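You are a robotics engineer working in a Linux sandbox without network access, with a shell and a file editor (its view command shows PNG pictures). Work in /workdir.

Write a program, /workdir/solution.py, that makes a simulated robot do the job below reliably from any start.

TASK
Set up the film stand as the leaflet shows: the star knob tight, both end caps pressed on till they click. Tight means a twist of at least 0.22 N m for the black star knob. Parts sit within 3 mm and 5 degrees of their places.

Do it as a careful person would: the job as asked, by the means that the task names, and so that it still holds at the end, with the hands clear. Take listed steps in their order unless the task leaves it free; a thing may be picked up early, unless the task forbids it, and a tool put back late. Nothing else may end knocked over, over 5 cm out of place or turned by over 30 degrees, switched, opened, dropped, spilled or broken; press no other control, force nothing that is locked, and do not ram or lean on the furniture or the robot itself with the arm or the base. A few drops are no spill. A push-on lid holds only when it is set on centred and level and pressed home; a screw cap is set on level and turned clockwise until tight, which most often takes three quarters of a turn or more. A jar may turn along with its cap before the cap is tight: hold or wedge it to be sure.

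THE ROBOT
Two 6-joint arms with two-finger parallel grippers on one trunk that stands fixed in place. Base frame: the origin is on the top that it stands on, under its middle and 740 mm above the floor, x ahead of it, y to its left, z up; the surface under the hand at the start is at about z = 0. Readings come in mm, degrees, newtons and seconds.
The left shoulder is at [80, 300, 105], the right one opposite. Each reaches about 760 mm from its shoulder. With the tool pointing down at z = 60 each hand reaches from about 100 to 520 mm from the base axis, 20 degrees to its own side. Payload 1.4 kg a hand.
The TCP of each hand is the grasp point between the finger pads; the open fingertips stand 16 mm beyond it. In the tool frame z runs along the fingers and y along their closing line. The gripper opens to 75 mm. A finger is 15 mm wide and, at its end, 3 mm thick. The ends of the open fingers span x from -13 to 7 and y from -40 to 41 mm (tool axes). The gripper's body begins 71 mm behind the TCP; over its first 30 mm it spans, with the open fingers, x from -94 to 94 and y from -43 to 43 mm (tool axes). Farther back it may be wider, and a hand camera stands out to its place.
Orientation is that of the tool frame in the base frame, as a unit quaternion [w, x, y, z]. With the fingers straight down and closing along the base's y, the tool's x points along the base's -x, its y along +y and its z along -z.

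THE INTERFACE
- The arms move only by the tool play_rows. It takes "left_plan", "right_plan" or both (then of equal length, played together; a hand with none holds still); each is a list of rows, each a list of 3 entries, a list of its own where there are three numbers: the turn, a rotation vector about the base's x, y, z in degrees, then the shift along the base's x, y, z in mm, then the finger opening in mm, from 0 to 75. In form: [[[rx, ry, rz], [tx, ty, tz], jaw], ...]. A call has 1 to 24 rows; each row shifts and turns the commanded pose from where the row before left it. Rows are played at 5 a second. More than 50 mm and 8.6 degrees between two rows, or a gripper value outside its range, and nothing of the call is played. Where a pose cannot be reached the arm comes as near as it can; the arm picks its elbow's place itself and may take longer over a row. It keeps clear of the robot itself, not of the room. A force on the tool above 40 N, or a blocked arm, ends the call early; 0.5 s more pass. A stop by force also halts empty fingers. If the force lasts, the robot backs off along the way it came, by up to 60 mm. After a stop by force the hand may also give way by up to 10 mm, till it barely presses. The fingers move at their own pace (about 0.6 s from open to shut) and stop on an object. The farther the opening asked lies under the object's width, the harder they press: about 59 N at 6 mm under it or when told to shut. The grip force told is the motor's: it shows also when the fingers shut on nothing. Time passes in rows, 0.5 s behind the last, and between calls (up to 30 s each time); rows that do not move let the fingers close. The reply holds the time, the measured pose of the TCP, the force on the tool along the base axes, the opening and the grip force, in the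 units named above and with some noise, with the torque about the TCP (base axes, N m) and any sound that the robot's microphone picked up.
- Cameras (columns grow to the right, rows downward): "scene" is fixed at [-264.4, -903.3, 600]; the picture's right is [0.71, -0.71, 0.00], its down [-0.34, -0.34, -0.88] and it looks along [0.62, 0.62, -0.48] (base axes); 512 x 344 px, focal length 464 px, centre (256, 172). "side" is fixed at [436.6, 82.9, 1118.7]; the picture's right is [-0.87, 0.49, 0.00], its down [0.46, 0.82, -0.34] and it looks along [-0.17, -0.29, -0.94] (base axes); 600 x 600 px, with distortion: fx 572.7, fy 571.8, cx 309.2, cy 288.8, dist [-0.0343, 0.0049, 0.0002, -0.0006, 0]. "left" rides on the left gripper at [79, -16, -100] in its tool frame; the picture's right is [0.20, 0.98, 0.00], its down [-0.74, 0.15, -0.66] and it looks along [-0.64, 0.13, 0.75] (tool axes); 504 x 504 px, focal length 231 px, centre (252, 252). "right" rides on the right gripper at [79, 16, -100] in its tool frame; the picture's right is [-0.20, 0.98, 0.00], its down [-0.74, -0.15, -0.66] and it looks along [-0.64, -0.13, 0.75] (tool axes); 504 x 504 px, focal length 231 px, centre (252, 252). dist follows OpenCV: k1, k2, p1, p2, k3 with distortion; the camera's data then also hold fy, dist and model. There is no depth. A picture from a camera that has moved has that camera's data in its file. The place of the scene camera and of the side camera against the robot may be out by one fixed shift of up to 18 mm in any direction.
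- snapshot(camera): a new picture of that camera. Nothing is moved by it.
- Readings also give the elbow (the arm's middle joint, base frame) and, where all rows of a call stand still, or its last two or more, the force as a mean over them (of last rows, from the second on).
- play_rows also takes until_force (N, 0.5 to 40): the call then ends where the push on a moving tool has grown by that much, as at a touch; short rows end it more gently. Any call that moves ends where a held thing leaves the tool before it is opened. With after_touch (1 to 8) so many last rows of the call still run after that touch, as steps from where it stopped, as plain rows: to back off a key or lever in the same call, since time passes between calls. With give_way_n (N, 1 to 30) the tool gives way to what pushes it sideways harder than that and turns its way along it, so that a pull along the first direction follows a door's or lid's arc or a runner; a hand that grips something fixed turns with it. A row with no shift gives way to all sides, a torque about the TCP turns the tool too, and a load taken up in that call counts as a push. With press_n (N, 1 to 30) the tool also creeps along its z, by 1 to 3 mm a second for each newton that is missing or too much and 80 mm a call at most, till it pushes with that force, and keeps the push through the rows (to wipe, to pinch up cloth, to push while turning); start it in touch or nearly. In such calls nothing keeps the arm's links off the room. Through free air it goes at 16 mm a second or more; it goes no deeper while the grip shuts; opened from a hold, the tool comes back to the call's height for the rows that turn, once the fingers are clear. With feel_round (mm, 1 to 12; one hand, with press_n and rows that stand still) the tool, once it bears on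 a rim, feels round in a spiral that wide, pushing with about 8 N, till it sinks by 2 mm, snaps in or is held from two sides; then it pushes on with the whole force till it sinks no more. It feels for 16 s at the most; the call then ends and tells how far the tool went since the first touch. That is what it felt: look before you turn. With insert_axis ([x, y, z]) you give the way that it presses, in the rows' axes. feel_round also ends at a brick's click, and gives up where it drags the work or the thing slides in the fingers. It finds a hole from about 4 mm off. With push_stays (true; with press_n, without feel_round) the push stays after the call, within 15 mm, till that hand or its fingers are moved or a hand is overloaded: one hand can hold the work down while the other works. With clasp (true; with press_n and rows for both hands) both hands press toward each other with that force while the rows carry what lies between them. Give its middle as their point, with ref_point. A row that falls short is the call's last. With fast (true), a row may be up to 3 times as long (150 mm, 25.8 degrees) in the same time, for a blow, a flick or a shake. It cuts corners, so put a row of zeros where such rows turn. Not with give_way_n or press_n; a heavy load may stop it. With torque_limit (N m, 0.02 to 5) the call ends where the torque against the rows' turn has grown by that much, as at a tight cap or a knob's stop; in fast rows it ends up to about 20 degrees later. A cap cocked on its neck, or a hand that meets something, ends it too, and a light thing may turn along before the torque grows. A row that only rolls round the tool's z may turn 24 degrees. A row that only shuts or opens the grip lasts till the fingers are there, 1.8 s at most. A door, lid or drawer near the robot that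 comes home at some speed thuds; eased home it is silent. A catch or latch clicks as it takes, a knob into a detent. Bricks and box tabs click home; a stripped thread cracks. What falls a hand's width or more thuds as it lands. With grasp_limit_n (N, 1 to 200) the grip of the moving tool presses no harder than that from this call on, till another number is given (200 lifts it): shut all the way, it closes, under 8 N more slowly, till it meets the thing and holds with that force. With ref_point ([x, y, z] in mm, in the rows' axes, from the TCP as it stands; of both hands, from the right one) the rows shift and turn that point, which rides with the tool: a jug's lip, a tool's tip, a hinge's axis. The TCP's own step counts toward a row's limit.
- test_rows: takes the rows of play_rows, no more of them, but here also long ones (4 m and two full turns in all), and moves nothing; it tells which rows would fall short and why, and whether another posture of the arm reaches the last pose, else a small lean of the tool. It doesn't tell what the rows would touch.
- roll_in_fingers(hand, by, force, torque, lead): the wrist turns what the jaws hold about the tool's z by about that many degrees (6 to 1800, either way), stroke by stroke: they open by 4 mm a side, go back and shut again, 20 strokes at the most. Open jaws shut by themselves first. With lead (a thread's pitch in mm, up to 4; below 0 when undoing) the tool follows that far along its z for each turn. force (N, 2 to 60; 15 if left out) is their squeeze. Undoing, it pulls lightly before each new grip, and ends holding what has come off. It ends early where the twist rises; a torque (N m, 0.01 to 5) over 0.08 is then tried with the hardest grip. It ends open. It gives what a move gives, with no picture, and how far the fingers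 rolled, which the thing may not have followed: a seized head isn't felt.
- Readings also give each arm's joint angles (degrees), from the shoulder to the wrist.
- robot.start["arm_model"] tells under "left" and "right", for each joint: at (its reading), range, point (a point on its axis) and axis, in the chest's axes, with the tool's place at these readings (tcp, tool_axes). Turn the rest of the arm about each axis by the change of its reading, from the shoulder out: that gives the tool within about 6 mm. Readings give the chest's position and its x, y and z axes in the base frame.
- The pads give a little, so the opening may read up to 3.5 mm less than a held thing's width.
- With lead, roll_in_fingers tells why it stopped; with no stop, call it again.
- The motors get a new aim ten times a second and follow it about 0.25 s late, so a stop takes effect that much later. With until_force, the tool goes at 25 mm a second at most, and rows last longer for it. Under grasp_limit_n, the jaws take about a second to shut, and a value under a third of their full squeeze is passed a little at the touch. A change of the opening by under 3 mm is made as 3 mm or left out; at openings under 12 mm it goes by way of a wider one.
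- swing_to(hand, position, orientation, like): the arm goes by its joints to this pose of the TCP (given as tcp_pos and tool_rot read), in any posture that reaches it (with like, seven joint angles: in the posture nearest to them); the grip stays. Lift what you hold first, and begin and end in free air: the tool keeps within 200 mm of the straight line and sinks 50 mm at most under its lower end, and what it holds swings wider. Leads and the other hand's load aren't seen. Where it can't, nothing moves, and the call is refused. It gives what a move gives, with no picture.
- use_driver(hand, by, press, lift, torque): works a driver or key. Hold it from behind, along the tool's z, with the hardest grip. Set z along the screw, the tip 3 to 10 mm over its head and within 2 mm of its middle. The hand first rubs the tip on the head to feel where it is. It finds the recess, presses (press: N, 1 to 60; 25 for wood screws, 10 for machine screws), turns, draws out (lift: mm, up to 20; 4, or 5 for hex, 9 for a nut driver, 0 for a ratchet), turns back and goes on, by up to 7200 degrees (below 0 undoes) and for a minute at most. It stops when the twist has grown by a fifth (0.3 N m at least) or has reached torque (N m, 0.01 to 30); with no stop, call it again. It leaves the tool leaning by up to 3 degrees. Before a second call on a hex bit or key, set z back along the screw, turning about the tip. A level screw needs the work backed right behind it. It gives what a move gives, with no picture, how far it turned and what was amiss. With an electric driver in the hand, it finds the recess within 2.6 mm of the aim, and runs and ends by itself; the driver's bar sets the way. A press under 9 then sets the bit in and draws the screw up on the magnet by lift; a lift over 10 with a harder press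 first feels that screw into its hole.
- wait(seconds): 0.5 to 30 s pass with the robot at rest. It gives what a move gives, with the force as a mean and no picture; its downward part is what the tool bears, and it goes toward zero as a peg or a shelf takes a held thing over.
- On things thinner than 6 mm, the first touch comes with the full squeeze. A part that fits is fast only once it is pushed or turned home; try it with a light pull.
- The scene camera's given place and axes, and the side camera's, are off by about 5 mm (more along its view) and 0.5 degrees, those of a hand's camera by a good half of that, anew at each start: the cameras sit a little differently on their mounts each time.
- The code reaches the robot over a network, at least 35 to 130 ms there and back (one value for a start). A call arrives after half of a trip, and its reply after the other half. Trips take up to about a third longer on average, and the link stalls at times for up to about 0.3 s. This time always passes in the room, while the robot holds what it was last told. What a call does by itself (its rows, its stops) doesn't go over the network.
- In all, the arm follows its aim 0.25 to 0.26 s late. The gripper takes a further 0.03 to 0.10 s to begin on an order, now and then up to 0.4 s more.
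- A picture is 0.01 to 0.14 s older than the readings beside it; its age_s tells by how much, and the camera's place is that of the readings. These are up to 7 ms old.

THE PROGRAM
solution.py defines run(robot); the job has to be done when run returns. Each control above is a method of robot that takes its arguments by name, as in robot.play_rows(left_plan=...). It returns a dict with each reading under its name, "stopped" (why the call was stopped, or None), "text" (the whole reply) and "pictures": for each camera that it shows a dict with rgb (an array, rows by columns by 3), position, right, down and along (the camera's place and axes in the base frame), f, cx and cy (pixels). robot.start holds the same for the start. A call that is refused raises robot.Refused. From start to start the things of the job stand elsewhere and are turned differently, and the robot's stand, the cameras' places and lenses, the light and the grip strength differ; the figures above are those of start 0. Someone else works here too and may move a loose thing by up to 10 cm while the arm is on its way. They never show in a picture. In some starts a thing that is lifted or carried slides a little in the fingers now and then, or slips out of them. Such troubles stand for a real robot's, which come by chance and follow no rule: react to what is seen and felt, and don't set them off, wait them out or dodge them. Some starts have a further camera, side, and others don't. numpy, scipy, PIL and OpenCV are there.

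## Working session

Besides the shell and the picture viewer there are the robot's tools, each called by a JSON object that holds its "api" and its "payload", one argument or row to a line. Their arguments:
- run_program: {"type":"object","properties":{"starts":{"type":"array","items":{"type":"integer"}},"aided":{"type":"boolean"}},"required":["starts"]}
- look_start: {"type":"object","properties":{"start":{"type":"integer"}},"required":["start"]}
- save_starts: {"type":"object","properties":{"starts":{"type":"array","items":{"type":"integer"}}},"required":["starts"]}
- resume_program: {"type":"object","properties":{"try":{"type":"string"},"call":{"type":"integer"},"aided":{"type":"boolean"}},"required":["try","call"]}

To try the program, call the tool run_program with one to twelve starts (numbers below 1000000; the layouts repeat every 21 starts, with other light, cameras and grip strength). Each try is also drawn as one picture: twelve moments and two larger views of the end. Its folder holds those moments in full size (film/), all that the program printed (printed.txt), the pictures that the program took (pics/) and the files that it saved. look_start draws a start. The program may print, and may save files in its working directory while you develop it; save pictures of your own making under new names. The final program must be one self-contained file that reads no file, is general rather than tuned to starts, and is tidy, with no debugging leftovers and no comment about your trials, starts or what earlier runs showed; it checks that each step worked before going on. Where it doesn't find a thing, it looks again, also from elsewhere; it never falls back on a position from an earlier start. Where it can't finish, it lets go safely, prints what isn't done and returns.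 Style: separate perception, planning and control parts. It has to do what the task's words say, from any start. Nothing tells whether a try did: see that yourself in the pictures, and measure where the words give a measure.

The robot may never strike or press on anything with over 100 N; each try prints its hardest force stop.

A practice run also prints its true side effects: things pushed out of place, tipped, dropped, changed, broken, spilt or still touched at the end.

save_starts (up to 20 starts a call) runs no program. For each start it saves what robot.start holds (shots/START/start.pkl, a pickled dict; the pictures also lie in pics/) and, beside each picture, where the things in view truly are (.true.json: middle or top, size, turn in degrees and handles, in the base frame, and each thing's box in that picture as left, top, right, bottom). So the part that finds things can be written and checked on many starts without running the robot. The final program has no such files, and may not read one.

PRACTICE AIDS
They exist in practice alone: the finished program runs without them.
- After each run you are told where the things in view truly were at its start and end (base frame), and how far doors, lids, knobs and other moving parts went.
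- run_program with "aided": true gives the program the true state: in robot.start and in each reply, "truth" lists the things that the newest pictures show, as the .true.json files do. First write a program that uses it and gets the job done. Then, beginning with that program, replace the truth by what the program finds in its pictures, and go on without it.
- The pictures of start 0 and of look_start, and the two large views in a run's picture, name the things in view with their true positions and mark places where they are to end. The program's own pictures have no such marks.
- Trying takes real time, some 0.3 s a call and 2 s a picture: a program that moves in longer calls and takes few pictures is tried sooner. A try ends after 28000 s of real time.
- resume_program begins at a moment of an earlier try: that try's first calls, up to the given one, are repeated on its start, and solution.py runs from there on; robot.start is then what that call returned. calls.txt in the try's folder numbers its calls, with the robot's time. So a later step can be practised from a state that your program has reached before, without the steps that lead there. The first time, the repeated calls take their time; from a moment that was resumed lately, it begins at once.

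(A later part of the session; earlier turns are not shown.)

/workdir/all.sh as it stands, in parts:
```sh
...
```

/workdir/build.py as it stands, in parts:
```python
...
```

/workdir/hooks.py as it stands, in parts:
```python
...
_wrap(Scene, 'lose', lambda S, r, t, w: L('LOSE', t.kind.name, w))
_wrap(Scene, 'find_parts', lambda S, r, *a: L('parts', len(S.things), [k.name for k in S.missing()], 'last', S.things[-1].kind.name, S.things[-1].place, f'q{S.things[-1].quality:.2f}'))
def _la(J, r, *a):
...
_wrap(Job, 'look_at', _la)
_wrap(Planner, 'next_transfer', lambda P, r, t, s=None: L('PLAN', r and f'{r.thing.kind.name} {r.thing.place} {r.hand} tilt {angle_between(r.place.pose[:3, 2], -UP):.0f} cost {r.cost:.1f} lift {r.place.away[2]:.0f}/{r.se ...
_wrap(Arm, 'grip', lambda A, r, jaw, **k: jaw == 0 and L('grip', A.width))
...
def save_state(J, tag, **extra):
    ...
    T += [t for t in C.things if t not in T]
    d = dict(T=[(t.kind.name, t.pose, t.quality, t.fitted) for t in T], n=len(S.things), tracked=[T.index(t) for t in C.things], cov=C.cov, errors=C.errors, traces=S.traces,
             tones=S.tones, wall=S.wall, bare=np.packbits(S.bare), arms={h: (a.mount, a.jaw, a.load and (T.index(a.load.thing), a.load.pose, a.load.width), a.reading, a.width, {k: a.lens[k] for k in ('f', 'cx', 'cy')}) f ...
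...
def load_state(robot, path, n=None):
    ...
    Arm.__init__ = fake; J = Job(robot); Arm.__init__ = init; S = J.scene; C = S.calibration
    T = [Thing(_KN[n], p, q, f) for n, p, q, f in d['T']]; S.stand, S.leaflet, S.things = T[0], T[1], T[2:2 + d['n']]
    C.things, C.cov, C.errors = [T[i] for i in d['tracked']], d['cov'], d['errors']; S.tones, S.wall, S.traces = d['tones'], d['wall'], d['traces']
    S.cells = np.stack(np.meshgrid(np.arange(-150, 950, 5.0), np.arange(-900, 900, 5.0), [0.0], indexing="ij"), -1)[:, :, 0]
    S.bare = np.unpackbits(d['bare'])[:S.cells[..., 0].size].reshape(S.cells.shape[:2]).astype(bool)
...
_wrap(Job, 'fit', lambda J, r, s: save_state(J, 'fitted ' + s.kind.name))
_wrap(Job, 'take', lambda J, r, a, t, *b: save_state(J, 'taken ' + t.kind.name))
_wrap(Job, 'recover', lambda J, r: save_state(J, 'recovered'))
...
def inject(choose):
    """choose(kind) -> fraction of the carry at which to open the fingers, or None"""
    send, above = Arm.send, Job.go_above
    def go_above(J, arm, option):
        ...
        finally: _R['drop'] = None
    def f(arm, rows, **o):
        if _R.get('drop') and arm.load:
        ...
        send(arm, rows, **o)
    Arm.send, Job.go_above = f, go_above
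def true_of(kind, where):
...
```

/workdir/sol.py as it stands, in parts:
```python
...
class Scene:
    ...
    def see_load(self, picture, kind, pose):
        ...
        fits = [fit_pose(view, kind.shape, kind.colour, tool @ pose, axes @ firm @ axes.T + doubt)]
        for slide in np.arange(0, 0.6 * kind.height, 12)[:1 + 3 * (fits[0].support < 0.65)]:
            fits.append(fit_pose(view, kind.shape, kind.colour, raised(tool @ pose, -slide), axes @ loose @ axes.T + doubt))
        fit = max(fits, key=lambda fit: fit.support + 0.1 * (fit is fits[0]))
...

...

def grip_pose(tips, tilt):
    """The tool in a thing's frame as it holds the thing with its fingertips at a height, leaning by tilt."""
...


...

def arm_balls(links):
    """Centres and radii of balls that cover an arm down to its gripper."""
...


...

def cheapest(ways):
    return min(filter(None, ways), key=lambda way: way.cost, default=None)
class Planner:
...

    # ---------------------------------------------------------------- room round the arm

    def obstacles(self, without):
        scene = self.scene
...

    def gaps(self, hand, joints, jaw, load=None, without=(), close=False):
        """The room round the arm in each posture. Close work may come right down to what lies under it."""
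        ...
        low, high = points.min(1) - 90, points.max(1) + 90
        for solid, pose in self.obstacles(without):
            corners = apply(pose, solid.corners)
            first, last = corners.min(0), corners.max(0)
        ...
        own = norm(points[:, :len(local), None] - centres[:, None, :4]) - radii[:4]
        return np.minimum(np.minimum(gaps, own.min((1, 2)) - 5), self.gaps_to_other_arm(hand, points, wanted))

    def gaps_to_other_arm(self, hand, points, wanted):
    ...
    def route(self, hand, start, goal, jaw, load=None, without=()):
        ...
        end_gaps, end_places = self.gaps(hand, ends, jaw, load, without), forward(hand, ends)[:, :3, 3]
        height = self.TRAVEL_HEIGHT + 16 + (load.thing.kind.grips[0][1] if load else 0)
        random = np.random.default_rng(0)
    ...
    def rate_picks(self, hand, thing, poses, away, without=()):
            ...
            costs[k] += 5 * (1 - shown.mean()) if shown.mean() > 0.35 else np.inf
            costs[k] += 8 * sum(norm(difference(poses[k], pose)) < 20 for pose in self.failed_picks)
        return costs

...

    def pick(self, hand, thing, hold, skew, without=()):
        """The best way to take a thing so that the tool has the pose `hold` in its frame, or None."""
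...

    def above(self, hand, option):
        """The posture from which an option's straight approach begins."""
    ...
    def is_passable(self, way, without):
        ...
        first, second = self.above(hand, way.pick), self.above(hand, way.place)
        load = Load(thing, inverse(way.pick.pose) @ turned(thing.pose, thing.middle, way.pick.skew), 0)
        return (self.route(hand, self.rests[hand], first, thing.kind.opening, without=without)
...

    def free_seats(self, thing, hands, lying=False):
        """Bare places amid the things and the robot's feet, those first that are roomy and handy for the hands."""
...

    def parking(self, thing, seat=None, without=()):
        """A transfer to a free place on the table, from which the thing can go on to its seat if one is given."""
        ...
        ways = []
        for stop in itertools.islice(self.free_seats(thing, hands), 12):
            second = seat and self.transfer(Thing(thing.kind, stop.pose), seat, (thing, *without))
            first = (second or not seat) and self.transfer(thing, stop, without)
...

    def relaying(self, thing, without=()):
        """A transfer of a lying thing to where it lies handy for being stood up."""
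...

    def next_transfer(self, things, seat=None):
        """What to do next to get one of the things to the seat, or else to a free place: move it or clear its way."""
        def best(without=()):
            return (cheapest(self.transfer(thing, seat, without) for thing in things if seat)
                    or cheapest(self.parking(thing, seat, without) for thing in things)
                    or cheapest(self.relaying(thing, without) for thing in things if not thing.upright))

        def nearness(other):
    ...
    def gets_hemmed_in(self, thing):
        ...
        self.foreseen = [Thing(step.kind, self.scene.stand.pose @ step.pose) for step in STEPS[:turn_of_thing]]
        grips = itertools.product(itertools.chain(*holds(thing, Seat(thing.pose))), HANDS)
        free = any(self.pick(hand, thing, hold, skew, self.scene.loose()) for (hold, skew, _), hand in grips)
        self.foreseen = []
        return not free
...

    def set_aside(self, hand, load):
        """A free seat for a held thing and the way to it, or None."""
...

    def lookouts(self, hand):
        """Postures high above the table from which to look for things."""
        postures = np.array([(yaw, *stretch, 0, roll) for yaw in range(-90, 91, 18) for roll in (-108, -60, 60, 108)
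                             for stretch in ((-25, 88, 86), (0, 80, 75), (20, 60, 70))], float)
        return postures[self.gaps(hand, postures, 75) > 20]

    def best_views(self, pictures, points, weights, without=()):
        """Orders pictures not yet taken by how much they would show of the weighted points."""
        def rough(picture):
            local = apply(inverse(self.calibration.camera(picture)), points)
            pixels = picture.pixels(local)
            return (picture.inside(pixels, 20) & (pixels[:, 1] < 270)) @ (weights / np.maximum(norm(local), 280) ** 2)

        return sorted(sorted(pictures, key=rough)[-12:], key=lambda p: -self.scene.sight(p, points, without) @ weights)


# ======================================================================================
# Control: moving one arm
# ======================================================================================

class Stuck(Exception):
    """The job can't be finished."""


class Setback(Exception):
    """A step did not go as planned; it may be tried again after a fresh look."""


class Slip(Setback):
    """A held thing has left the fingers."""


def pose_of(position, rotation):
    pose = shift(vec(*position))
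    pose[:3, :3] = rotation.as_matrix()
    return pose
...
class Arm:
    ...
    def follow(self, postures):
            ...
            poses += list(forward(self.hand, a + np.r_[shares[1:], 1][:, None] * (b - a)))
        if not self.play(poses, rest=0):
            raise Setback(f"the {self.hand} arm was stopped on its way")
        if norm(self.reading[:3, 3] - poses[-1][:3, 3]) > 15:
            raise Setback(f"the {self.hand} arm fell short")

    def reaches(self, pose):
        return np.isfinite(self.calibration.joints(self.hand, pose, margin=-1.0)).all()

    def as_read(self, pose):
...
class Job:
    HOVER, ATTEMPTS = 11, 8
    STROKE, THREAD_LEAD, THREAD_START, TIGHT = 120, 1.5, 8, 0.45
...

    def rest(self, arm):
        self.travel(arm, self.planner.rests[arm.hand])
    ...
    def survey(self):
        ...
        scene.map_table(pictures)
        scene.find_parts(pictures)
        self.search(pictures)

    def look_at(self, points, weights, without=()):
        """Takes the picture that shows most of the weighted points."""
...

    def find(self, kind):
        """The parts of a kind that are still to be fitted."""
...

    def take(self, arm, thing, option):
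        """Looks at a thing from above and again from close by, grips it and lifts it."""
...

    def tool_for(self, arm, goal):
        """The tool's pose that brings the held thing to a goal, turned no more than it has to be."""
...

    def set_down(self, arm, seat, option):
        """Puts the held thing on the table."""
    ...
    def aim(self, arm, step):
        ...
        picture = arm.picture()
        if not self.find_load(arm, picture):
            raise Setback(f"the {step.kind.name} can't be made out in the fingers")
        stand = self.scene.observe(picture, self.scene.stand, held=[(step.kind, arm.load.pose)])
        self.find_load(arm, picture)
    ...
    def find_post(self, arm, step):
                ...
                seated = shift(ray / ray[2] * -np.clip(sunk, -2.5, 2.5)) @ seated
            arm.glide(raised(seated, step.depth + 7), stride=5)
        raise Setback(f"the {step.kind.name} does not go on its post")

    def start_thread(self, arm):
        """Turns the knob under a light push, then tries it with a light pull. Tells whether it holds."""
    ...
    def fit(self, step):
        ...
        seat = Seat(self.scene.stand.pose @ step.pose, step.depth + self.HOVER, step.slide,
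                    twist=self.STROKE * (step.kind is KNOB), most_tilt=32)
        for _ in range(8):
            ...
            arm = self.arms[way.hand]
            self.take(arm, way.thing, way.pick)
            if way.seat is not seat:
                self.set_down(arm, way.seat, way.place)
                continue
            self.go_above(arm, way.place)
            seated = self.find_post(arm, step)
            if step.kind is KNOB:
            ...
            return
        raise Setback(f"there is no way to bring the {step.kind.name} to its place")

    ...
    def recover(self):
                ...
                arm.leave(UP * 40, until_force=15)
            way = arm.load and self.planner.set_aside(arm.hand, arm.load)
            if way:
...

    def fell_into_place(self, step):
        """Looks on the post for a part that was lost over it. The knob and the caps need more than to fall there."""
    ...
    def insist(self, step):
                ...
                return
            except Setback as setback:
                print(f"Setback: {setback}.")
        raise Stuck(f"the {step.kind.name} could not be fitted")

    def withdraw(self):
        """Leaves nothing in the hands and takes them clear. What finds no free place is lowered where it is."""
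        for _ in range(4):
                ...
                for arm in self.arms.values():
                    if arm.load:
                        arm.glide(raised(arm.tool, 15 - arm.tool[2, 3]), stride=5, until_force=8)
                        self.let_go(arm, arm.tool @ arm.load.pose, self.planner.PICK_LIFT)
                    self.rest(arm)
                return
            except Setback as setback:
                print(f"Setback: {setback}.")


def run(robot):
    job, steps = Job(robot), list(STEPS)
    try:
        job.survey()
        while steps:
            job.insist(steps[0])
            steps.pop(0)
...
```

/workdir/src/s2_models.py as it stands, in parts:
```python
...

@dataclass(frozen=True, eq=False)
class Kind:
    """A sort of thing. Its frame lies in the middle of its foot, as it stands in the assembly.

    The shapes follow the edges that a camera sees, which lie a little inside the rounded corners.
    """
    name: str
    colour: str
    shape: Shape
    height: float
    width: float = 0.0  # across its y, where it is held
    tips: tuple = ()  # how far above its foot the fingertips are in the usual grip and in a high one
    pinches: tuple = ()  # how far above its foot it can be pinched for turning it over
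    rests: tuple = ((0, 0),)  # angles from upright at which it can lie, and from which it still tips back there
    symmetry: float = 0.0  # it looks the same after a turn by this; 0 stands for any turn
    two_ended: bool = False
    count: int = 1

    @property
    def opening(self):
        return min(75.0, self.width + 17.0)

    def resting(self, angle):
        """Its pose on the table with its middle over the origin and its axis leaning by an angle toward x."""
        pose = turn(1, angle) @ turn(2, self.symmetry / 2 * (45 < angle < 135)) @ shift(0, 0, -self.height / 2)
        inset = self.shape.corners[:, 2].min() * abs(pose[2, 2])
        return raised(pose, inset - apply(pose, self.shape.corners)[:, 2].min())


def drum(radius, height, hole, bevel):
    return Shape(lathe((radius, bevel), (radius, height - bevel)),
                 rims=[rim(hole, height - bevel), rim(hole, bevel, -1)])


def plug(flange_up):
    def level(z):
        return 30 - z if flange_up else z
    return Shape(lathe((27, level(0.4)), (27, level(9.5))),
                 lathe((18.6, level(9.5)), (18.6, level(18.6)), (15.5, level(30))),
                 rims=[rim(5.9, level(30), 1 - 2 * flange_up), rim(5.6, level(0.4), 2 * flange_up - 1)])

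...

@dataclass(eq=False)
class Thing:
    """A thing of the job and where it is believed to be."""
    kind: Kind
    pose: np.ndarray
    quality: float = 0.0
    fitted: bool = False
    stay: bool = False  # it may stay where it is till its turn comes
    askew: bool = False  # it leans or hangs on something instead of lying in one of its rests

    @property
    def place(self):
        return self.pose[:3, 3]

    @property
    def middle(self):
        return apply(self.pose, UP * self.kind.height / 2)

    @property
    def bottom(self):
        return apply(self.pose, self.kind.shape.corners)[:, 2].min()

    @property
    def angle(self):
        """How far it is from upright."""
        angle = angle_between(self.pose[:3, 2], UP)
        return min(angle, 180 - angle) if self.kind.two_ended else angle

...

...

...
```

```bash
cd /workdir && cat > e2.py <<'E'
from ed import *
sub('4','''for slide in np.arange(0, 0.6 * kind.height, 12)[:1 + 3 * (fits[0].support < 0.65)]:
            fits.append(fit_pose(view, kind.shape, kind.colour, raised(tool @ pose, -slide), axes @ loose @ axes.T + doubt))''','''fits += [fit_pose(view, kind.shape, kind.colour, raised(tool @ pose, -slide), axes @ loose @ axes.T + doubt)
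                 for slide in np.arange(0, 0.6 * kind.height, 12)]''')
between('5','def grip_pose','def arm_balls','''@dataclass
class Grip:
    """The tool's pose in a held thing's frame.

    Where there is no room to come square to a thing, the closing fingers turn it clockwise by `skew`.
    """
    pose: np.ndarray
    cost: float
    skew: float = 0.0


def grips(tips, tilts, asides=(0,), skews=(0,)):
    """Grips from above, with the fingertips at a height over the thing's foot."""
    for tilt, aside, skew in itertools.product(tilts, asides, skews):
        pose = tool_pose(np.zeros(3), 0, tilt)
        on_axis, *corners = apply(pose, np.array([(1 + tilt / 15, 0, 16), (-4.4, 0, 16), (6, 0, 16)]))
        pose = shift(aside - on_axis[0], 0, tips - min(corner[2] for corner in corners)) @ pose
        yield Grip(pose, ((tilt - 8) / 14) ** 2 + abs(skew) / 8, skew)


def pinches(thing, height, angle):
    """Grips that turn a thing to an angle from upright: the hand leans one way to take it and the other to leave it."""
    spin = turn(2, thing.kind.symmetry / 2 * (45 < thing.angle < 135))
    depth = 12.5 if thing.kind.width < 20 else 11
    for tilt, way in itertools.product(range(-42, 69, 4), (1, -1)):
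        after = tilt + way * (thing.angle - angle)
        if -42 <= after <= 68 and (thing.angle - angle > 20 or tilt % 3 == 0):
            pose = spin @ tool_pose(UP * height, 0, tilt + way * thing.angle) @ shift(-1, 0, -depth)
            yield Grip(pose, ((tilt - 8) / 25) ** 2 + ((after - 8) / 25) ** 2)


def grip_groups(thing, seat):
    """Groups of grips for taking a thing to a seat, the handier ones first."""
    kind, angle, groups = thing.kind, angle_between(seat.pose[:3, 2], UP), []
    usual, high = kind.tips
    if angle < 1:
        steep = (8, 24, 32) if seat.on_post else (8, 24, 40, 43, 46, 49, 51, 53, 55)
        groups += [grips(usual, range(0, steep[2] + 1, 8)), [*grips(high, steep), *grips(usual, (-8, -16, -24, -32))]]
    if angle < 1 and kind is TIE_BAR:
        groups += [grips(usual, range(-16, 33, 8), asides=(-22, 22)),
                   grips(usual, range(-8, 33, 8), skews=(-24, -12, 12, 24))]
    if thing.angle > 5 and not seat.on_post:
        groups += [pinches(thing, height, angle) for height in kind.pinches]
    return groups


''')
between('5','@dataclass(eq=False)\nclass Load','def cheapest','''@dataclass(eq=False)
class Load:
    """A thing in a hand, its pose in the tool's frame and how wide it is between the fingers."""
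    thing: Thing
    pose: np.ndarray
    width: float = 0.0


@dataclass
class Option:
    """A pose of the tool at which it takes or leaves a thing, reached in a straight line from `away`."""
    cost: float
    pose: np.ndarray
    away: np.ndarray


@dataclass
class Seat:
    """Where a thing is to go: from `rise` above, let go at most `slide` above, with room to turn by `twist`."""
    pose: np.ndarray
    rise: float = 30.0
    slide: float = 0.0
    twist: float = 0.0
    on_post: bool = False


@dataclass
class Transfer:
    cost: float
    hand: str
    thing: Thing
    grip: Grip
    seat: Seat
    pick: Option
    place: Option


''')
between('5','    def obstacles','    def gaps(','')
sub('5','''        for solid, pose in self.obstacles(without):
            corners''','''        for solid, pose in self.scene.solids(without, self.foreseen):
            corners''')
sub('5','''        return np.minimum(np.minimum(gaps, own.min((1, 2)) - 5), self.gaps_to_other_arm(hand, points, wanted))
''','''        return np.min([gaps, own.min((1, 2)) - 5, self.gaps_to_other_arm(hand, points, wanted),
                       self.gaps_as_read(hand, joints, jaw)], 0)

    def gaps_as_read(self, hand, joints, jaw):
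        """The robot keeps its hand off its pole by the readings, not by where the hand truly is."""
        tools, gaps = forward(hand, joints), np.full(len(joints), np.inf)
        near = norm(tools[:, :2, 3]) < 180
        if near.any():
            gaps[near] = ROBOT_POLE.distance(apply(tools[near], hand_points(hand, round(jaw))[0][::2])).min(1) + 3
        return gaps
''')
sub('5','load.thing.kind.grips[0][1] if load','load.thing.kind.tips[0] if load')
sub('5','''            costs[k] += 8 * sum(norm(difference(poses[k], pose)) < 20 for pose in self.failed_picks)
''','''            failures = sum(norm(difference(poses[k], pose)) < 20 for pose in self.failed_picks)
            costs[k] += 8 * failures if failures < 2 else np.inf
''')
between('5','    def pick(','    def above','''    def pick(self, hand, thing, grip, without=()):
        """The best way to take a thing with a grip, or None."""
        poses, outward = [], direction(bearing(hand, thing.middle))
        for end in thing.ends:
            first = 0 if thing.kind.symmetry else heading((UP + 0.01 * outward) @ end[:3, :3])
            poses += list(end @ turn(2, first + np.arange(0, 360, thing.kind.symmetry or 15)) @ grip.pose)
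        poses = np.array(poses)
        poses = turned(poses[(np.abs(poses[:, 2, 1]) < 0.52) & (poses[:, 2, 2] < -0.35)], thing.middle, grip.skew)
        for back in (0, 45) if len(poses) else ():
            away = UP * self.PICK_LIFT - outward * back
            costs = self.rate_picks(hand, thing, poses, away, without) + 8 * np.abs(poses[:, 2, 1])
            if np.isfinite(costs).any():
                return Option(costs.min() + back / 10, poses[costs.argmin()], away)
        return None

    def place(self, hand, thing, hold, seat, without=()):
        """The best way to bring a thing to its seat while the tool has the pose `hold` in its frame, or None."""
        kind = thing.kind
        poses = seat.pose @ turn(2, np.arange(0, 360, 180 if kind is TIE_BAR else 15)) @ hold
        if seat.pose[2, 2] < 0.9999:
            poses = turned(poses[poses[:, 2, 2].argmin()], Thing(kind, seat.pose).middle, np.arange(0, 360, 15))
        drops = np.arange(0, seat.slide + 1, 5.0)
        heights = np.r_[drops, np.linspace(drops[-1], seat.rise + 2, 5)[1:]]
        costs = self.rate(hand, poses, np.outer(heights, UP), kind.opening, (thing, *without))
        turns = [np.roll(costs, step, 1) for step in range(round(seat.twist / 15) + 1)]
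        costs[:-1] = np.max(turns, 0)[:-1]
        costs = np.maximum.accumulate(costs[::-1])[::-1][:len(drops)] + drops[:, None] / 8
        if not np.isfinite(costs).any():
            return None
        drop, best = np.unravel_index(costs.argmin(), costs.shape)
        return Option(costs[drop, best], raised(poses[best], drops[drop]), UP * (seat.rise - drops[drop]))

    def transfer(self, thing, seat, without=()):
        """The best way for one hand to take a thing to its seat, or None."""
        if not self.is_free(thing, seat, without):
            return None
        for group in grip_groups(thing, seat):
            ways = []
            for hand, grip in itertools.product(HANDS, group):
                pick = self.pick(hand, thing, grip, without)
                place = pick and self.place(hand, thing, grip.pose, seat, without)
                if place:
                    ways.append(Transfer(pick.cost + place.cost + grip.cost, hand, thing, grip, seat, pick, place))
            for way in sorted(ways, key=lambda way: way.cost)[:5]:
                if self.is_passable(way, without):
                    return way
        return None

''')
between('5','        load = Load(thing, inverse(way.pick.pose)','    # ------------','''        return (self.route(hand, self.rests[hand], first, thing.kind.opening, without=without) and self.route(
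            hand, first, second, thing.kind.width, Load(thing, inverse(way.grip.pose)), (thing, *without)))

''')
between('5','    def free_seats','    def parking','''    def free_seats(self, thing, hands, angle=0):
        """Bare places amid the things and the robot's feet, those first that are roomy and handy for the hands."""
        scene, rest = self.scene, thing.kind.resting(angle)
        cells = scene.cells[::4, ::4][ndimage.binary_erosion(scene.bare, iterations=3)[::4, ::4]]
        solids = scene.solids([thing])
        known = np.vstack([apply(pose, solid.corners) for solid, pose in solids])
        planes = ConvexHull(known[known[:, 2] < 15, :2]).equations
        cells = cells[(cells[:, :2] @ planes[:, :2].T + planes[:, 2]).max(1) < -40]
        room = np.min([solid.distance(apply(inverse(pose), cells + 5 * UP)) for solid, pose in solids], 0)
        room -= norm(apply(rest, thing.kind.shape.corners)[:, :2]).max()
        costs = 100 / np.clip(room, 1, 100) + sum(
            ((norm(cells - arm_base(hand) * (1, 1, 0)) - 370) / 110) ** 2 for hand in hands)
        costs[(room < 20) | (cells[:, 0] < 110)] = np.inf
        while np.isfinite(costs).any():
            cell = cells[costs.argmin()]
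            costs[norm(cells - cell) < 50] = np.inf
            between = np.mean([bearing(hand, cell) for hand in hands])
            for yaw in (between + 90, between)[:1 + (thing.kind is TIE_BAR)]:
                yield Seat(shift(cell) @ turn(2, yaw) @ rest)

''')
sub('5','''        for stop in itertools.islice(self.free_seats(thing, hands), 12):
''','''        stops = (stop for stop in self.free_seats(thing, hands) if norm(stop.pose[:3, 3] - thing.place) > 60)
        for stop in itertools.islice(stops, 12):
''')
between('5','    def relaying','    def next_transfer','''    def righting(self, thing, without=()):
        """A transfer that leaves a fallen thing upright, or where it tips into a rest that is nearer to upright."""
        for angle in release_angles(thing.kind, below=thing.angle - 20):
            for stop in itertools.islice(self.free_seats(thing, [nearest_hand(thing.place)], angle), 5):
                way = self.transfer(thing, stop, without)
                if way:
                    return way
        return None

    def relaying(self, thing, without=()):
        """A transfer of a fallen thing to where it lies handy for being righted."""
        angle = min((rest for rest, _ in thing.kind.rests), key=lambda rest: abs(rest - thing.angle))
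        for stop in itertools.islice(self.free_seats(thing, [nearest_hand(thing.place)], angle), 6):
            way = self.transfer(thing, stop, without)
            if way and self.righting(Thing(thing.kind, stop.pose), (thing, *without)):
                return way
        return None

''')
sub('5','''            return (cheapest(self.transfer(thing, seat, without) for thing in things if seat)
                    or cheapest(self.parking(thing, seat, without) for thing in things)
                    or cheapest(self.relaying(thing, without) for thing in things if not thing.upright))
''','''            fallen = [thing for thing in things if thing.angle > 20]
            return (cheapest(self.transfer(thing, seat, without) for thing in things if seat)
                    or cheapest(self.parking(thing, seat, without) for thing in things if thing.angle < 45)
                    or cheapest(self.righting(thing, without) for thing in fallen)
                    or cheapest(self.relaying(thing, without) for thing in fallen))
''')
sub('5','''        grips = itertools.product(itertools.chain(*holds(thing, Seat(thing.pose))), HANDS)
        free = any(self.pick(hand, thing, hold, skew, self.scene.loose()) for (hold, skew, _), hand in grips)
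''','''        tries = itertools.product(itertools.chain(*grip_groups(thing, Seat(thing.pose))), HANDS)
        free = any(self.pick(hand, thing, grip, self.scene.loose()) for grip, hand in tries)
''')
between('5','    def set_aside','    # ------------','''    def set_aside(self, hand, joints, load):
        """A way to put a held thing on a free place, as upright as can be, or None."""
        for angle in release_angles(load.thing.kind):
            for stop in itertools.islice(self.free_seats(load.thing, [hand], angle), 10):
                place = self.place(hand, load.thing, inverse(load.pose), replace(stop, slide=5))
                if place and self.route(hand, joints, self.above(hand, place), load.width, load):
                    return place
        return None

''')
sub('5','def arm_balls','''def release_angles(kind, below=360):
    """Angles from upright at which to let go of a thing so that it comes to lie in a rest below some angle."""
    return [angle for rest, most in kind.rests if rest < below for angle in np.unique(np.linspace(rest, most, 3))]


def arm_balls''')
between('5','    def lookouts',None,'''    def lookouts(self, hand):
        """Postures high above the table from which to look for things."""
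        postures = np.array([(yaw, *stretch, 0, roll) for yaw in range(-90, 91, 18) for roll in (-108, -60, 60, 108)
                             for stretch in ((-25, 88, 86), (0, 80, 75), (20, 60, 70))], float)
        return postures[self.gaps(hand, postures, 75) > 20]

    def close_ups(self, hand, thing):
        """Postures just above a thing from which to look at it."""
        poses = [tool_pose(vec(*thing.middle[:2], height), bearing(hand, thing.middle), tilt) @ turn(2, roll)
                 for height in thing.middle[2] + vec(65, 100, 140) for tilt in (0, 20, 40) for roll in range(-100, 101, 40)]
        postures = self.calibration.joints(hand, np.array(poses))
        postures = postures[np.isfinite(postures).all(1)]
        return postures[self.gaps(hand, postures, 75) > 15] if len(postures) else postures

    def best_views(self, pictures, points, weights, without=()):
        """Orders pictures not yet taken by how much they would show of the weighted points."""
        def rough(picture):
            local = apply(inverse(self.calibration.camera(picture)), points)
            pixels = picture.pixels(local)
            return (picture.inside(pixels, 20) & (pixels[:, 1] < 270)) @ (weights / np.maximum(norm(local), 280) ** 2)

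        return sorted(sorted(pictures, key=rough)[-12:], key=lambda p: -self.scene.sight(p, points, without) @ weights)

    def best_close_ups(self, pictures, thing, earlier):
        """Orders pictures not yet taken by how large they would show a thing, and from how new a side."""
        def line_of_sight(picture):
            return self.calibration.camera(picture)[:3, 3] - thing.middle

        def worth(picture):
            shown = self.scene.view(picture, [thing]).open_to(thing.inside).mean()
            novelty = min([40] + [angle_between(line_of_sight(picture), line_of_sight(other)) for other in earlier])
            return shown ** 2 * novelty / norm(line_of_sight(picture))

        return sorted(pictures, key=worth)[:-13:-1]
''')
# ---------------- control
between('6','''        if not self.play(poses, rest=0):''','    def reaches','''        if not self.play(poses, rest=0):
            raise Setback(f"the {self.hand} arm was stopped on its way")
        if norm(self.reading[:3, 3] - poses[-1][:3, 3]) > 15:
            self.play([], rest=4)
        if norm(self.reading[:3, 3] - poses[-1][:3, 3]) > 20:
            raise Setback(f"the {self.hand} arm fell short")

''')
# ---------------- task
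sub('7','''        scene.find_parts(pictures)
        self.search(pictures)
''','''        scene.find_parts(pictures, fallen=False)
        self.search(pictures)
''')
between('7','    def look_at','    def find(','''    def look(self, postures_of, order):
        """Takes the first picture that an arm can get to, of those from the postures in the order given. May give None."""
        blanks = [arm.blank_picture(joints) for hand, arm in self.arms.items() for joints in postures_of(hand)]
        for blank in order(blanks):
            arm = self.arms[blank.hand]
            if np.abs(arm.joints - blank.joints).max() > 4 and self.planner.route(
                    arm.hand, arm.joints, blank.joints, arm.jaw):
                self.go(arm, blank.joints)
                return arm.picture()
        return None

    def look_at(self, points, weights, without=()):
        """Takes the picture that shows most of the weighted points."""
        picture = self.look(self.planner.lookouts, lambda blanks: self.planner.best_views(blanks, points, weights, without))
        if not picture:
            raise Setback("there is no place to look from")
        return picture

    def inspect(self, thing):
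        """Looks at a thing from close by and from two sides, and finds it anew: this tells how it lies."""
        pictures = []
        for _ in range(2):
            pictures += filter(None, [self.look(lambda hand: self.planner.close_ups(hand, thing),
                                                lambda blanks: self.planner.best_close_ups(blanks, thing, pictures))])
        if pictures:
            self.scene.things.remove(thing)
            if not any(other.kind is thing.kind for other in self.scene.find_parts(pictures)):
                self.scene.phantoms.append(thing)

    def search(self, pictures=(), most=12):
        """Looks for missing parts: first where they were lost, then where the table was seen least."""
        scene, pictures = self.scene, list(pictures)
        points = scene.cells[::6, ::6].reshape(-1, 3) + 15 * UP
        points = points[scene.near_table(points)]
        reach = np.min([norm(points - arm_base(hand)) for hand in HANDS], 0)
        weights = np.clip((720 - reach) / 100, 0, 1)
        weights *= 0.03 + sum(np.exp(-(norm((points - trace)[:, :2]) / 150) ** 2) for trace in scene.traces)
        for fresh in [pictures[:]] * bool(pictures) + [None] * most:
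            if set(scene.missing()) <= {HOLDER}:
                break
            if not fresh:
                fresh = [self.look_at(points, weights)]
                scene.review(fresh[0])
                pictures += fresh
            for picture in fresh:
                weights *= 1 - 0.9 * scene.sight(picture, points)
            for thing in scene.find_parts(fresh, pictures):
                self.inspect(thing)
        scene.traces.clear()

''')
between('7','    def take(','    def tool_for','''    def take(self, way):
        """Looks at a thing from above and again from close by, grips it and lifts it."""
        arm, thing, kind, pick = self.arms[way.hand], way.thing, way.thing.kind, way.pick
        thing.pose = turned(pick.pose, thing.middle, -way.grip.skew) @ inverse(way.grip.pose)
        hold = inverse(thing.pose) @ pick.pose
        self.planner.failed_picks.append(pick.pose)
        arm.jaw = kind.opening
        self.go_above(arm, pick)
        self.calibration.track(thing, thing.play(6, 1, 4))
        self.scene.review(self.watch(arm, thing), but=thing)
        tool = thing.pose @ hold
        if self.scene.traces or np.isinf(self.planner.rate(
                arm.hand, tool[None], np.outer((0, 0.5, 1), pick.away), kind.opening, [thing])).any():
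            raise Setback(f"the {kind.name} can't be taken as planned")
        arm.glide(shift(0.36 * pick.away) @ tool)
        self.watch(arm, thing)
        arm.glide(thing.pose @ hold, stride=5, until_force=12)
        if norm(difference(arm.tool, thing.pose @ hold)[:3]) < 5:
            arm.grip(0.0)
        if not 0.55 * kind.width < arm.width < kind.width + 8:
            arm.grip(kind.opening)
            self.scene.lose(thing, thing.place)
            raise Setback(f"the fingers did not get the {kind.name}")
        pose = inverse(arm.tool) @ turned(thing.pose, thing.middle, way.grip.skew)
        arm.load = Load(thing, shift(0, -apply(pose, UP * hold[2, 3])[1], 0) @ pose, arm.width)
        arm.clicked = False
        self.scene.things.remove(thing)
        self.planner.failed_picks.clear()
        arm.leave(pick.away)
        self.mind_load(arm)

    def watch(self, arm, thing):
        """Takes a picture and corrects a thing's pose by it. Gives the picture."""
        picture = arm.picture()
        if not self.scene.observe(picture, thing):
            self.scene.lose(thing, thing.place)
            raise Setback(f"the {thing.kind.name} is not where it was")
        return picture

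    def find_load(self, arm, picture):
        """Updates how the held thing sits in the fingers. Gives how far it has slid or turned; None if unseen."""
        fit, before = self.scene.see_load(picture, arm.load.thing.kind, arm.load.pose), arm.load.pose
        if not fit:
            return None
        arm.load.pose = inverse(self.calibration.tool(arm.hand, picture.joints)) @ fit.pose
        return max(norm(arm.load.pose[:3, 3] - before[:3, 3]), angle_between(arm.load.pose[:3, 2], before[:3, 2]))

    def mind_load(self, arm):
        """Makes sure that the held thing has not slid in the fingers."""
        before = arm.load.pose
        if (self.find_load(arm, arm.picture()) or 0) > self.MOST_SLIDE:
            raise Setback(f"the {arm.load.thing.kind.name} has slid in the fingers")
        arm.load.pose = before

    def carry(self, arm, option):
        """Brings the held thing above its place, with a look at it before the last stretch."""
        *route, goal = self.route(arm, self.planner.above(arm.hand, option))
        last = ([arm.joints] + route)[-1]
        length = norm(np.diff(forward(arm.hand, [last, goal])[:, :3, 3], axis=0))[0]
        route += [goal + (last - goal) * 80 / length] if length > 110 else []
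        if route:
            arm.follow(route)
            self.mind_load(arm)
        arm.follow([goal])

''')
between('7','    def set_down','    # ------------','''    def set_down(self, arm, option):
        """Puts the held thing on the table."""
        thing = arm.load.thing
        self.go_above(arm, option)
        self.find_load(arm, arm.picture())
        thing.pose = arm.tool @ arm.load.pose
        goal = raised(option.pose, max(arm.tool[2, 3] - thing.bottom - option.pose[2, 3] - 1, -3))
        arm.glide(raised(goal, 10), rest=0)
        arm.glide(goal, stride=4, until_force=8)
        self.let_go(arm, arm.tool @ arm.load.pose, self.planner.PICK_LIFT)
        tips_over = thing.angle > 8
        self.scene.settle(thing)
        thing.stay = True
        if tips_over:
            self.inspect(thing)

''')
sub('7','''        if not self.find_load(arm, picture):
            raise Setback(f"the {step.kind.name} can't be made out in the fingers")
''','''        slide = self.find_load(arm, picture)
        if slide is None or slide > self.MOST_SLIDE:
            raise Setback(f"the {step.kind.name} does not sit well in the fingers")
''')
sub('7','HOVER, ATTEMPTS = 11, 8','HOVER, MOST_SLIDE, ATTEMPTS = 11, 9, 10')
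between('7','    def go(','    def rest(','''    def route(self, arm, posture):
        route = self.planner.route(arm.hand, arm.joints, posture, arm.jaw, arm.load)
        if not route:
            raise Setback(f"the {arm.hand} arm has no free way")
        return route

    def travel(self, arm, posture):
        arm.follow(self.route(arm, posture))

    def go(self, arm, posture):
        """Takes an arm through free air to a posture, once the other one is at rest."""
        for other in self.arms.values():
            if other is not arm and np.abs(other.joints - self.planner.rests[other.hand]).max() > 4:
                self.rest(other)
        self.travel(arm, posture)

''')
sub('7','twist=self.STROKE * (step.kind is KNOB), most_tilt=32)','twist=self.STROKE * (step.kind is KNOB), on_post=True)')
sub('7','''            self.take(arm, way.thing, way.pick)
            if way.seat is not seat:
                self.set_down(arm, way.seat, way.place)
                continue
            self.go_above(arm, way.place)
''','''            self.take(way)
            if way.seat is not seat:
                self.set_down(arm, way.place)
                continue
            self.carry(arm, way.place)
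''')
sub('7','''        raise Setback(f"there is no way to bring the {step.kind.name} to its place")''','''        self.scene.lose(things[0], things[0].place)
        raise Setback(f"there is no way to bring the {step.kind.name} to its place")''')
between('7','''            way = arm.load and self.planner.set_aside''','    def fell_into_place','''            if arm.load:
                self.unload(arm)

    def unload(self, arm):
        """Puts the held thing on a free place, or else lowers it onto whatever is under it."""
        self.find_load(arm, arm.picture())
        option, thing = self.planner.set_aside(arm.hand, arm.joints, arm.load), arm.load.thing
        if option:
            self.set_down(arm, option)
        else:
            arm.leave(UP * (20 - arm.tool[2, 3]), stride=5, until_force=8)
            self.let_go(arm, arm.tool @ arm.load.pose, self.planner.PICK_LIFT)
            self.scene.lose(thing, thing.place)

''')
between('7','''        """Leaves nothing in the hands and takes''','                return\n            except Setback as setback:\n                print(f"Setback: {setback}.")\n\n\ndef run','''        """Leaves nothing in the hands and takes them clear."""
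        for _ in range(4):
            try:
                self.recover()
                for arm in self.arms.values():
                    self.rest(arm)
''')
sub('7','''            arm.glide(raised(seated, step.depth + 7), stride=5)
        raise''','''            arm.glide(raised(seated, step.depth + 7), stride=5)
            if attempt == 1:
                seated = self.aim(arm, step)
        raise''')
# ---------------- hooks
sub('h',"skew {r.pick.skew}'","skew {r.grip.skew} from {r.thing.angle:.0f}deg/tool {angle_between(r.pick.pose[:3, 2], -UP):.0f}'")
sub('h',"f' PARK {r.seat.pose[:3, 3]}'","f' PARK {r.seat.pose[:3, 3]} at {angle_between(r.seat.pose[:3, 2], UP):.0f}deg'")
between('h',"_wrap(Scene, 'find_parts'","_wrap(Planner, 'next_transfer'",'''def _fp(S, r, fresh, *a, **k):
    L('parts', len(S.things), [k.name for k in S.missing()], *(f'| {t.kind.name} {t.middle.round()} a{t.angle:.0f}{"!" * bool(t.askew)} q{t.quality:.2f} {_tr(t)}' for t in r if len(r) < 5))
    for t in r[:2]:
        for p in fresh[-2:]: _keep('found', p, S.calibration.camera(p), t.kind, t.pose)
def _tr(t):
    x = true_of(t.kind, t.middle); return f"TRUE {x['centre']} a{x['tilt']}" if x else ''
_wrap(Scene, 'find_parts', _fp)
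def _la(J, r, *a):
    if r: _keep('look', r, J.calibration.camera(r), STAND, J.scene.stand.pose); L('look', r.hand, r.joints.round())
_wrap(Job, 'look', _la)
_oi = Job.inspect
def _insp(J, t): save_state(J, 'inspect', kind=t.kind.name, index=J.scene.things.index(t)); _oi(J, t); save_state(J, 'inspected', truth=true_of(t.kind, t.middle), kind=t.kind.name)
Job.inspect = _insp
''')
sub('h',"lambda J, r, a, t, *b: save_state(J, 'taken ' + t.kind.name)","lambda J, r, w: save_state(J, 'taken ' + w.thing.kind.name)")
sub('h',"(t.kind.name, t.pose, t.quality, t.fitted) for","(t.kind.name, t.pose, t.quality, t.fitted, t.stay, t.askew) for")
sub('h',"T = [Thing(_KN[n], p, q, f) for n, p, q, f in d['T']]","T = [Thing(_KN[n], *x) for n, *x in d['T']]")
sub('h',"    S.cells = np.stack(","""    if len(C.errors['left']) == 15:
        C.errors = {h: np.insert(e, [9] * 3, 0) for h, e in C.errors.items()}; at = [9] * 3 + [24] * 3; C.cov = np.insert(np.insert(C.cov, at, 0, 0), at, 0, 1)
    S.cells = np.stack(""")
between('h',"    send, above = Arm.send","    def f(arm, rows","""    send, above = Arm.send, Job.carry
    def go_above(J, arm, option):
        _R['drop'] = choose(arm.load.thing.kind)
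        _R['goal'] = (shift(option.away) @ option.pose)[:3, 3]
        try: above(J, arm, option)
        finally: _R['drop'] = None
""")
sub('h',"Arm.send, Job.go_above = f, go_above","Arm.send, Job.carry = f, go_above")
E
python e2.py && python build.py && sed -i 's/120\*(step.kind is KNOB),32)/120*(step.kind is KNOB),True)/; s/t.kind.grips\[0\]\[0\],Load(t,inverse(w.pick.pose)@turned(t.pose,t.middle,w.pick.skew),0)/t.kind.width,Load(t,inverse(w.grip.pose),0)/; s/w.pick.skew/w.grip.skew/g; s/t.pose=w.seat.pose; t.stay=True;/t.pose=w.seat.pose; t.stay=True; (w.seat is se or S.settle(t));/' t18.py && time bash all.sh t8.py
```

```text
Still running in the background as job /tmp/bash_jobs.1000/4b411cba0c5e (pid 7864).
```

```bash
cd /workdir; ls /tmp/bash_jobs.1000/4b411cba0c5e; cat /tmp/bash_jobs.1000/4b411cba0c5e/rc; cat o1 o2 | cut -c1-220; ps aux | grep python | head; wc -l src/*
```

```text
pid
stderr
stdout
waiter
0  | err [ 2. -2. -0.] max 5 57s
1 yel:0.60,dz0 | err [-1.  0. -0.] max 2 48s
2  | err [ 1.  1. -0.] max 5 43s
3  | err [ 1. -3. -0.] max 4 54s
4  | err [ 0.  1. -0.] max 2 66s
5  | err [ 1.  1. -0.] max 3 38s
6  | err [ 1. -2. -0.] max 4 70s
7  | err [ 1.  3. -0.] max 5 30s
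8  | err [ 0.  1. -0.] max 3 33s
9 roll:0.62,dz0 | err [-0.  2. -0.] max 5 62s
11  | err [-0. -0. -0.] max 2 50s
12  | err [ 0.  1. -0.] max 4 40s
   second: ['white guide roller']
13  | err [ 0.  2. -0.] max 5 155s
14 bar:0.53,dz0 | err [ 2.  1. -0.] max 4 52s
15  | err [ 0. -1. -0.] max 3 47s
16  | err [ 1.  4. -0.] max 5 37s
17  | err [ 1. -0. -0.] max 4 44s
18  | err [ 2.  2. -0.] max 5 45s
19  | err [-0.  1. -0.] max 3 42s
agent     8017  0.0  0.0   4320  2644 ?        S    18:58   0:00 grep python
   171 src/s1_geometry.py
   323 src/s2_models.py
   236 src/s3_vision.py
   403 src/s4_scene.py
   450 src/s5_planning.py
   137 src/s6_control.py
   460 src/s7_task.py
  2180 totalcat: /tmp/bash_jobs.1000/4b411cba0c5e/rc: No such file or directory
```

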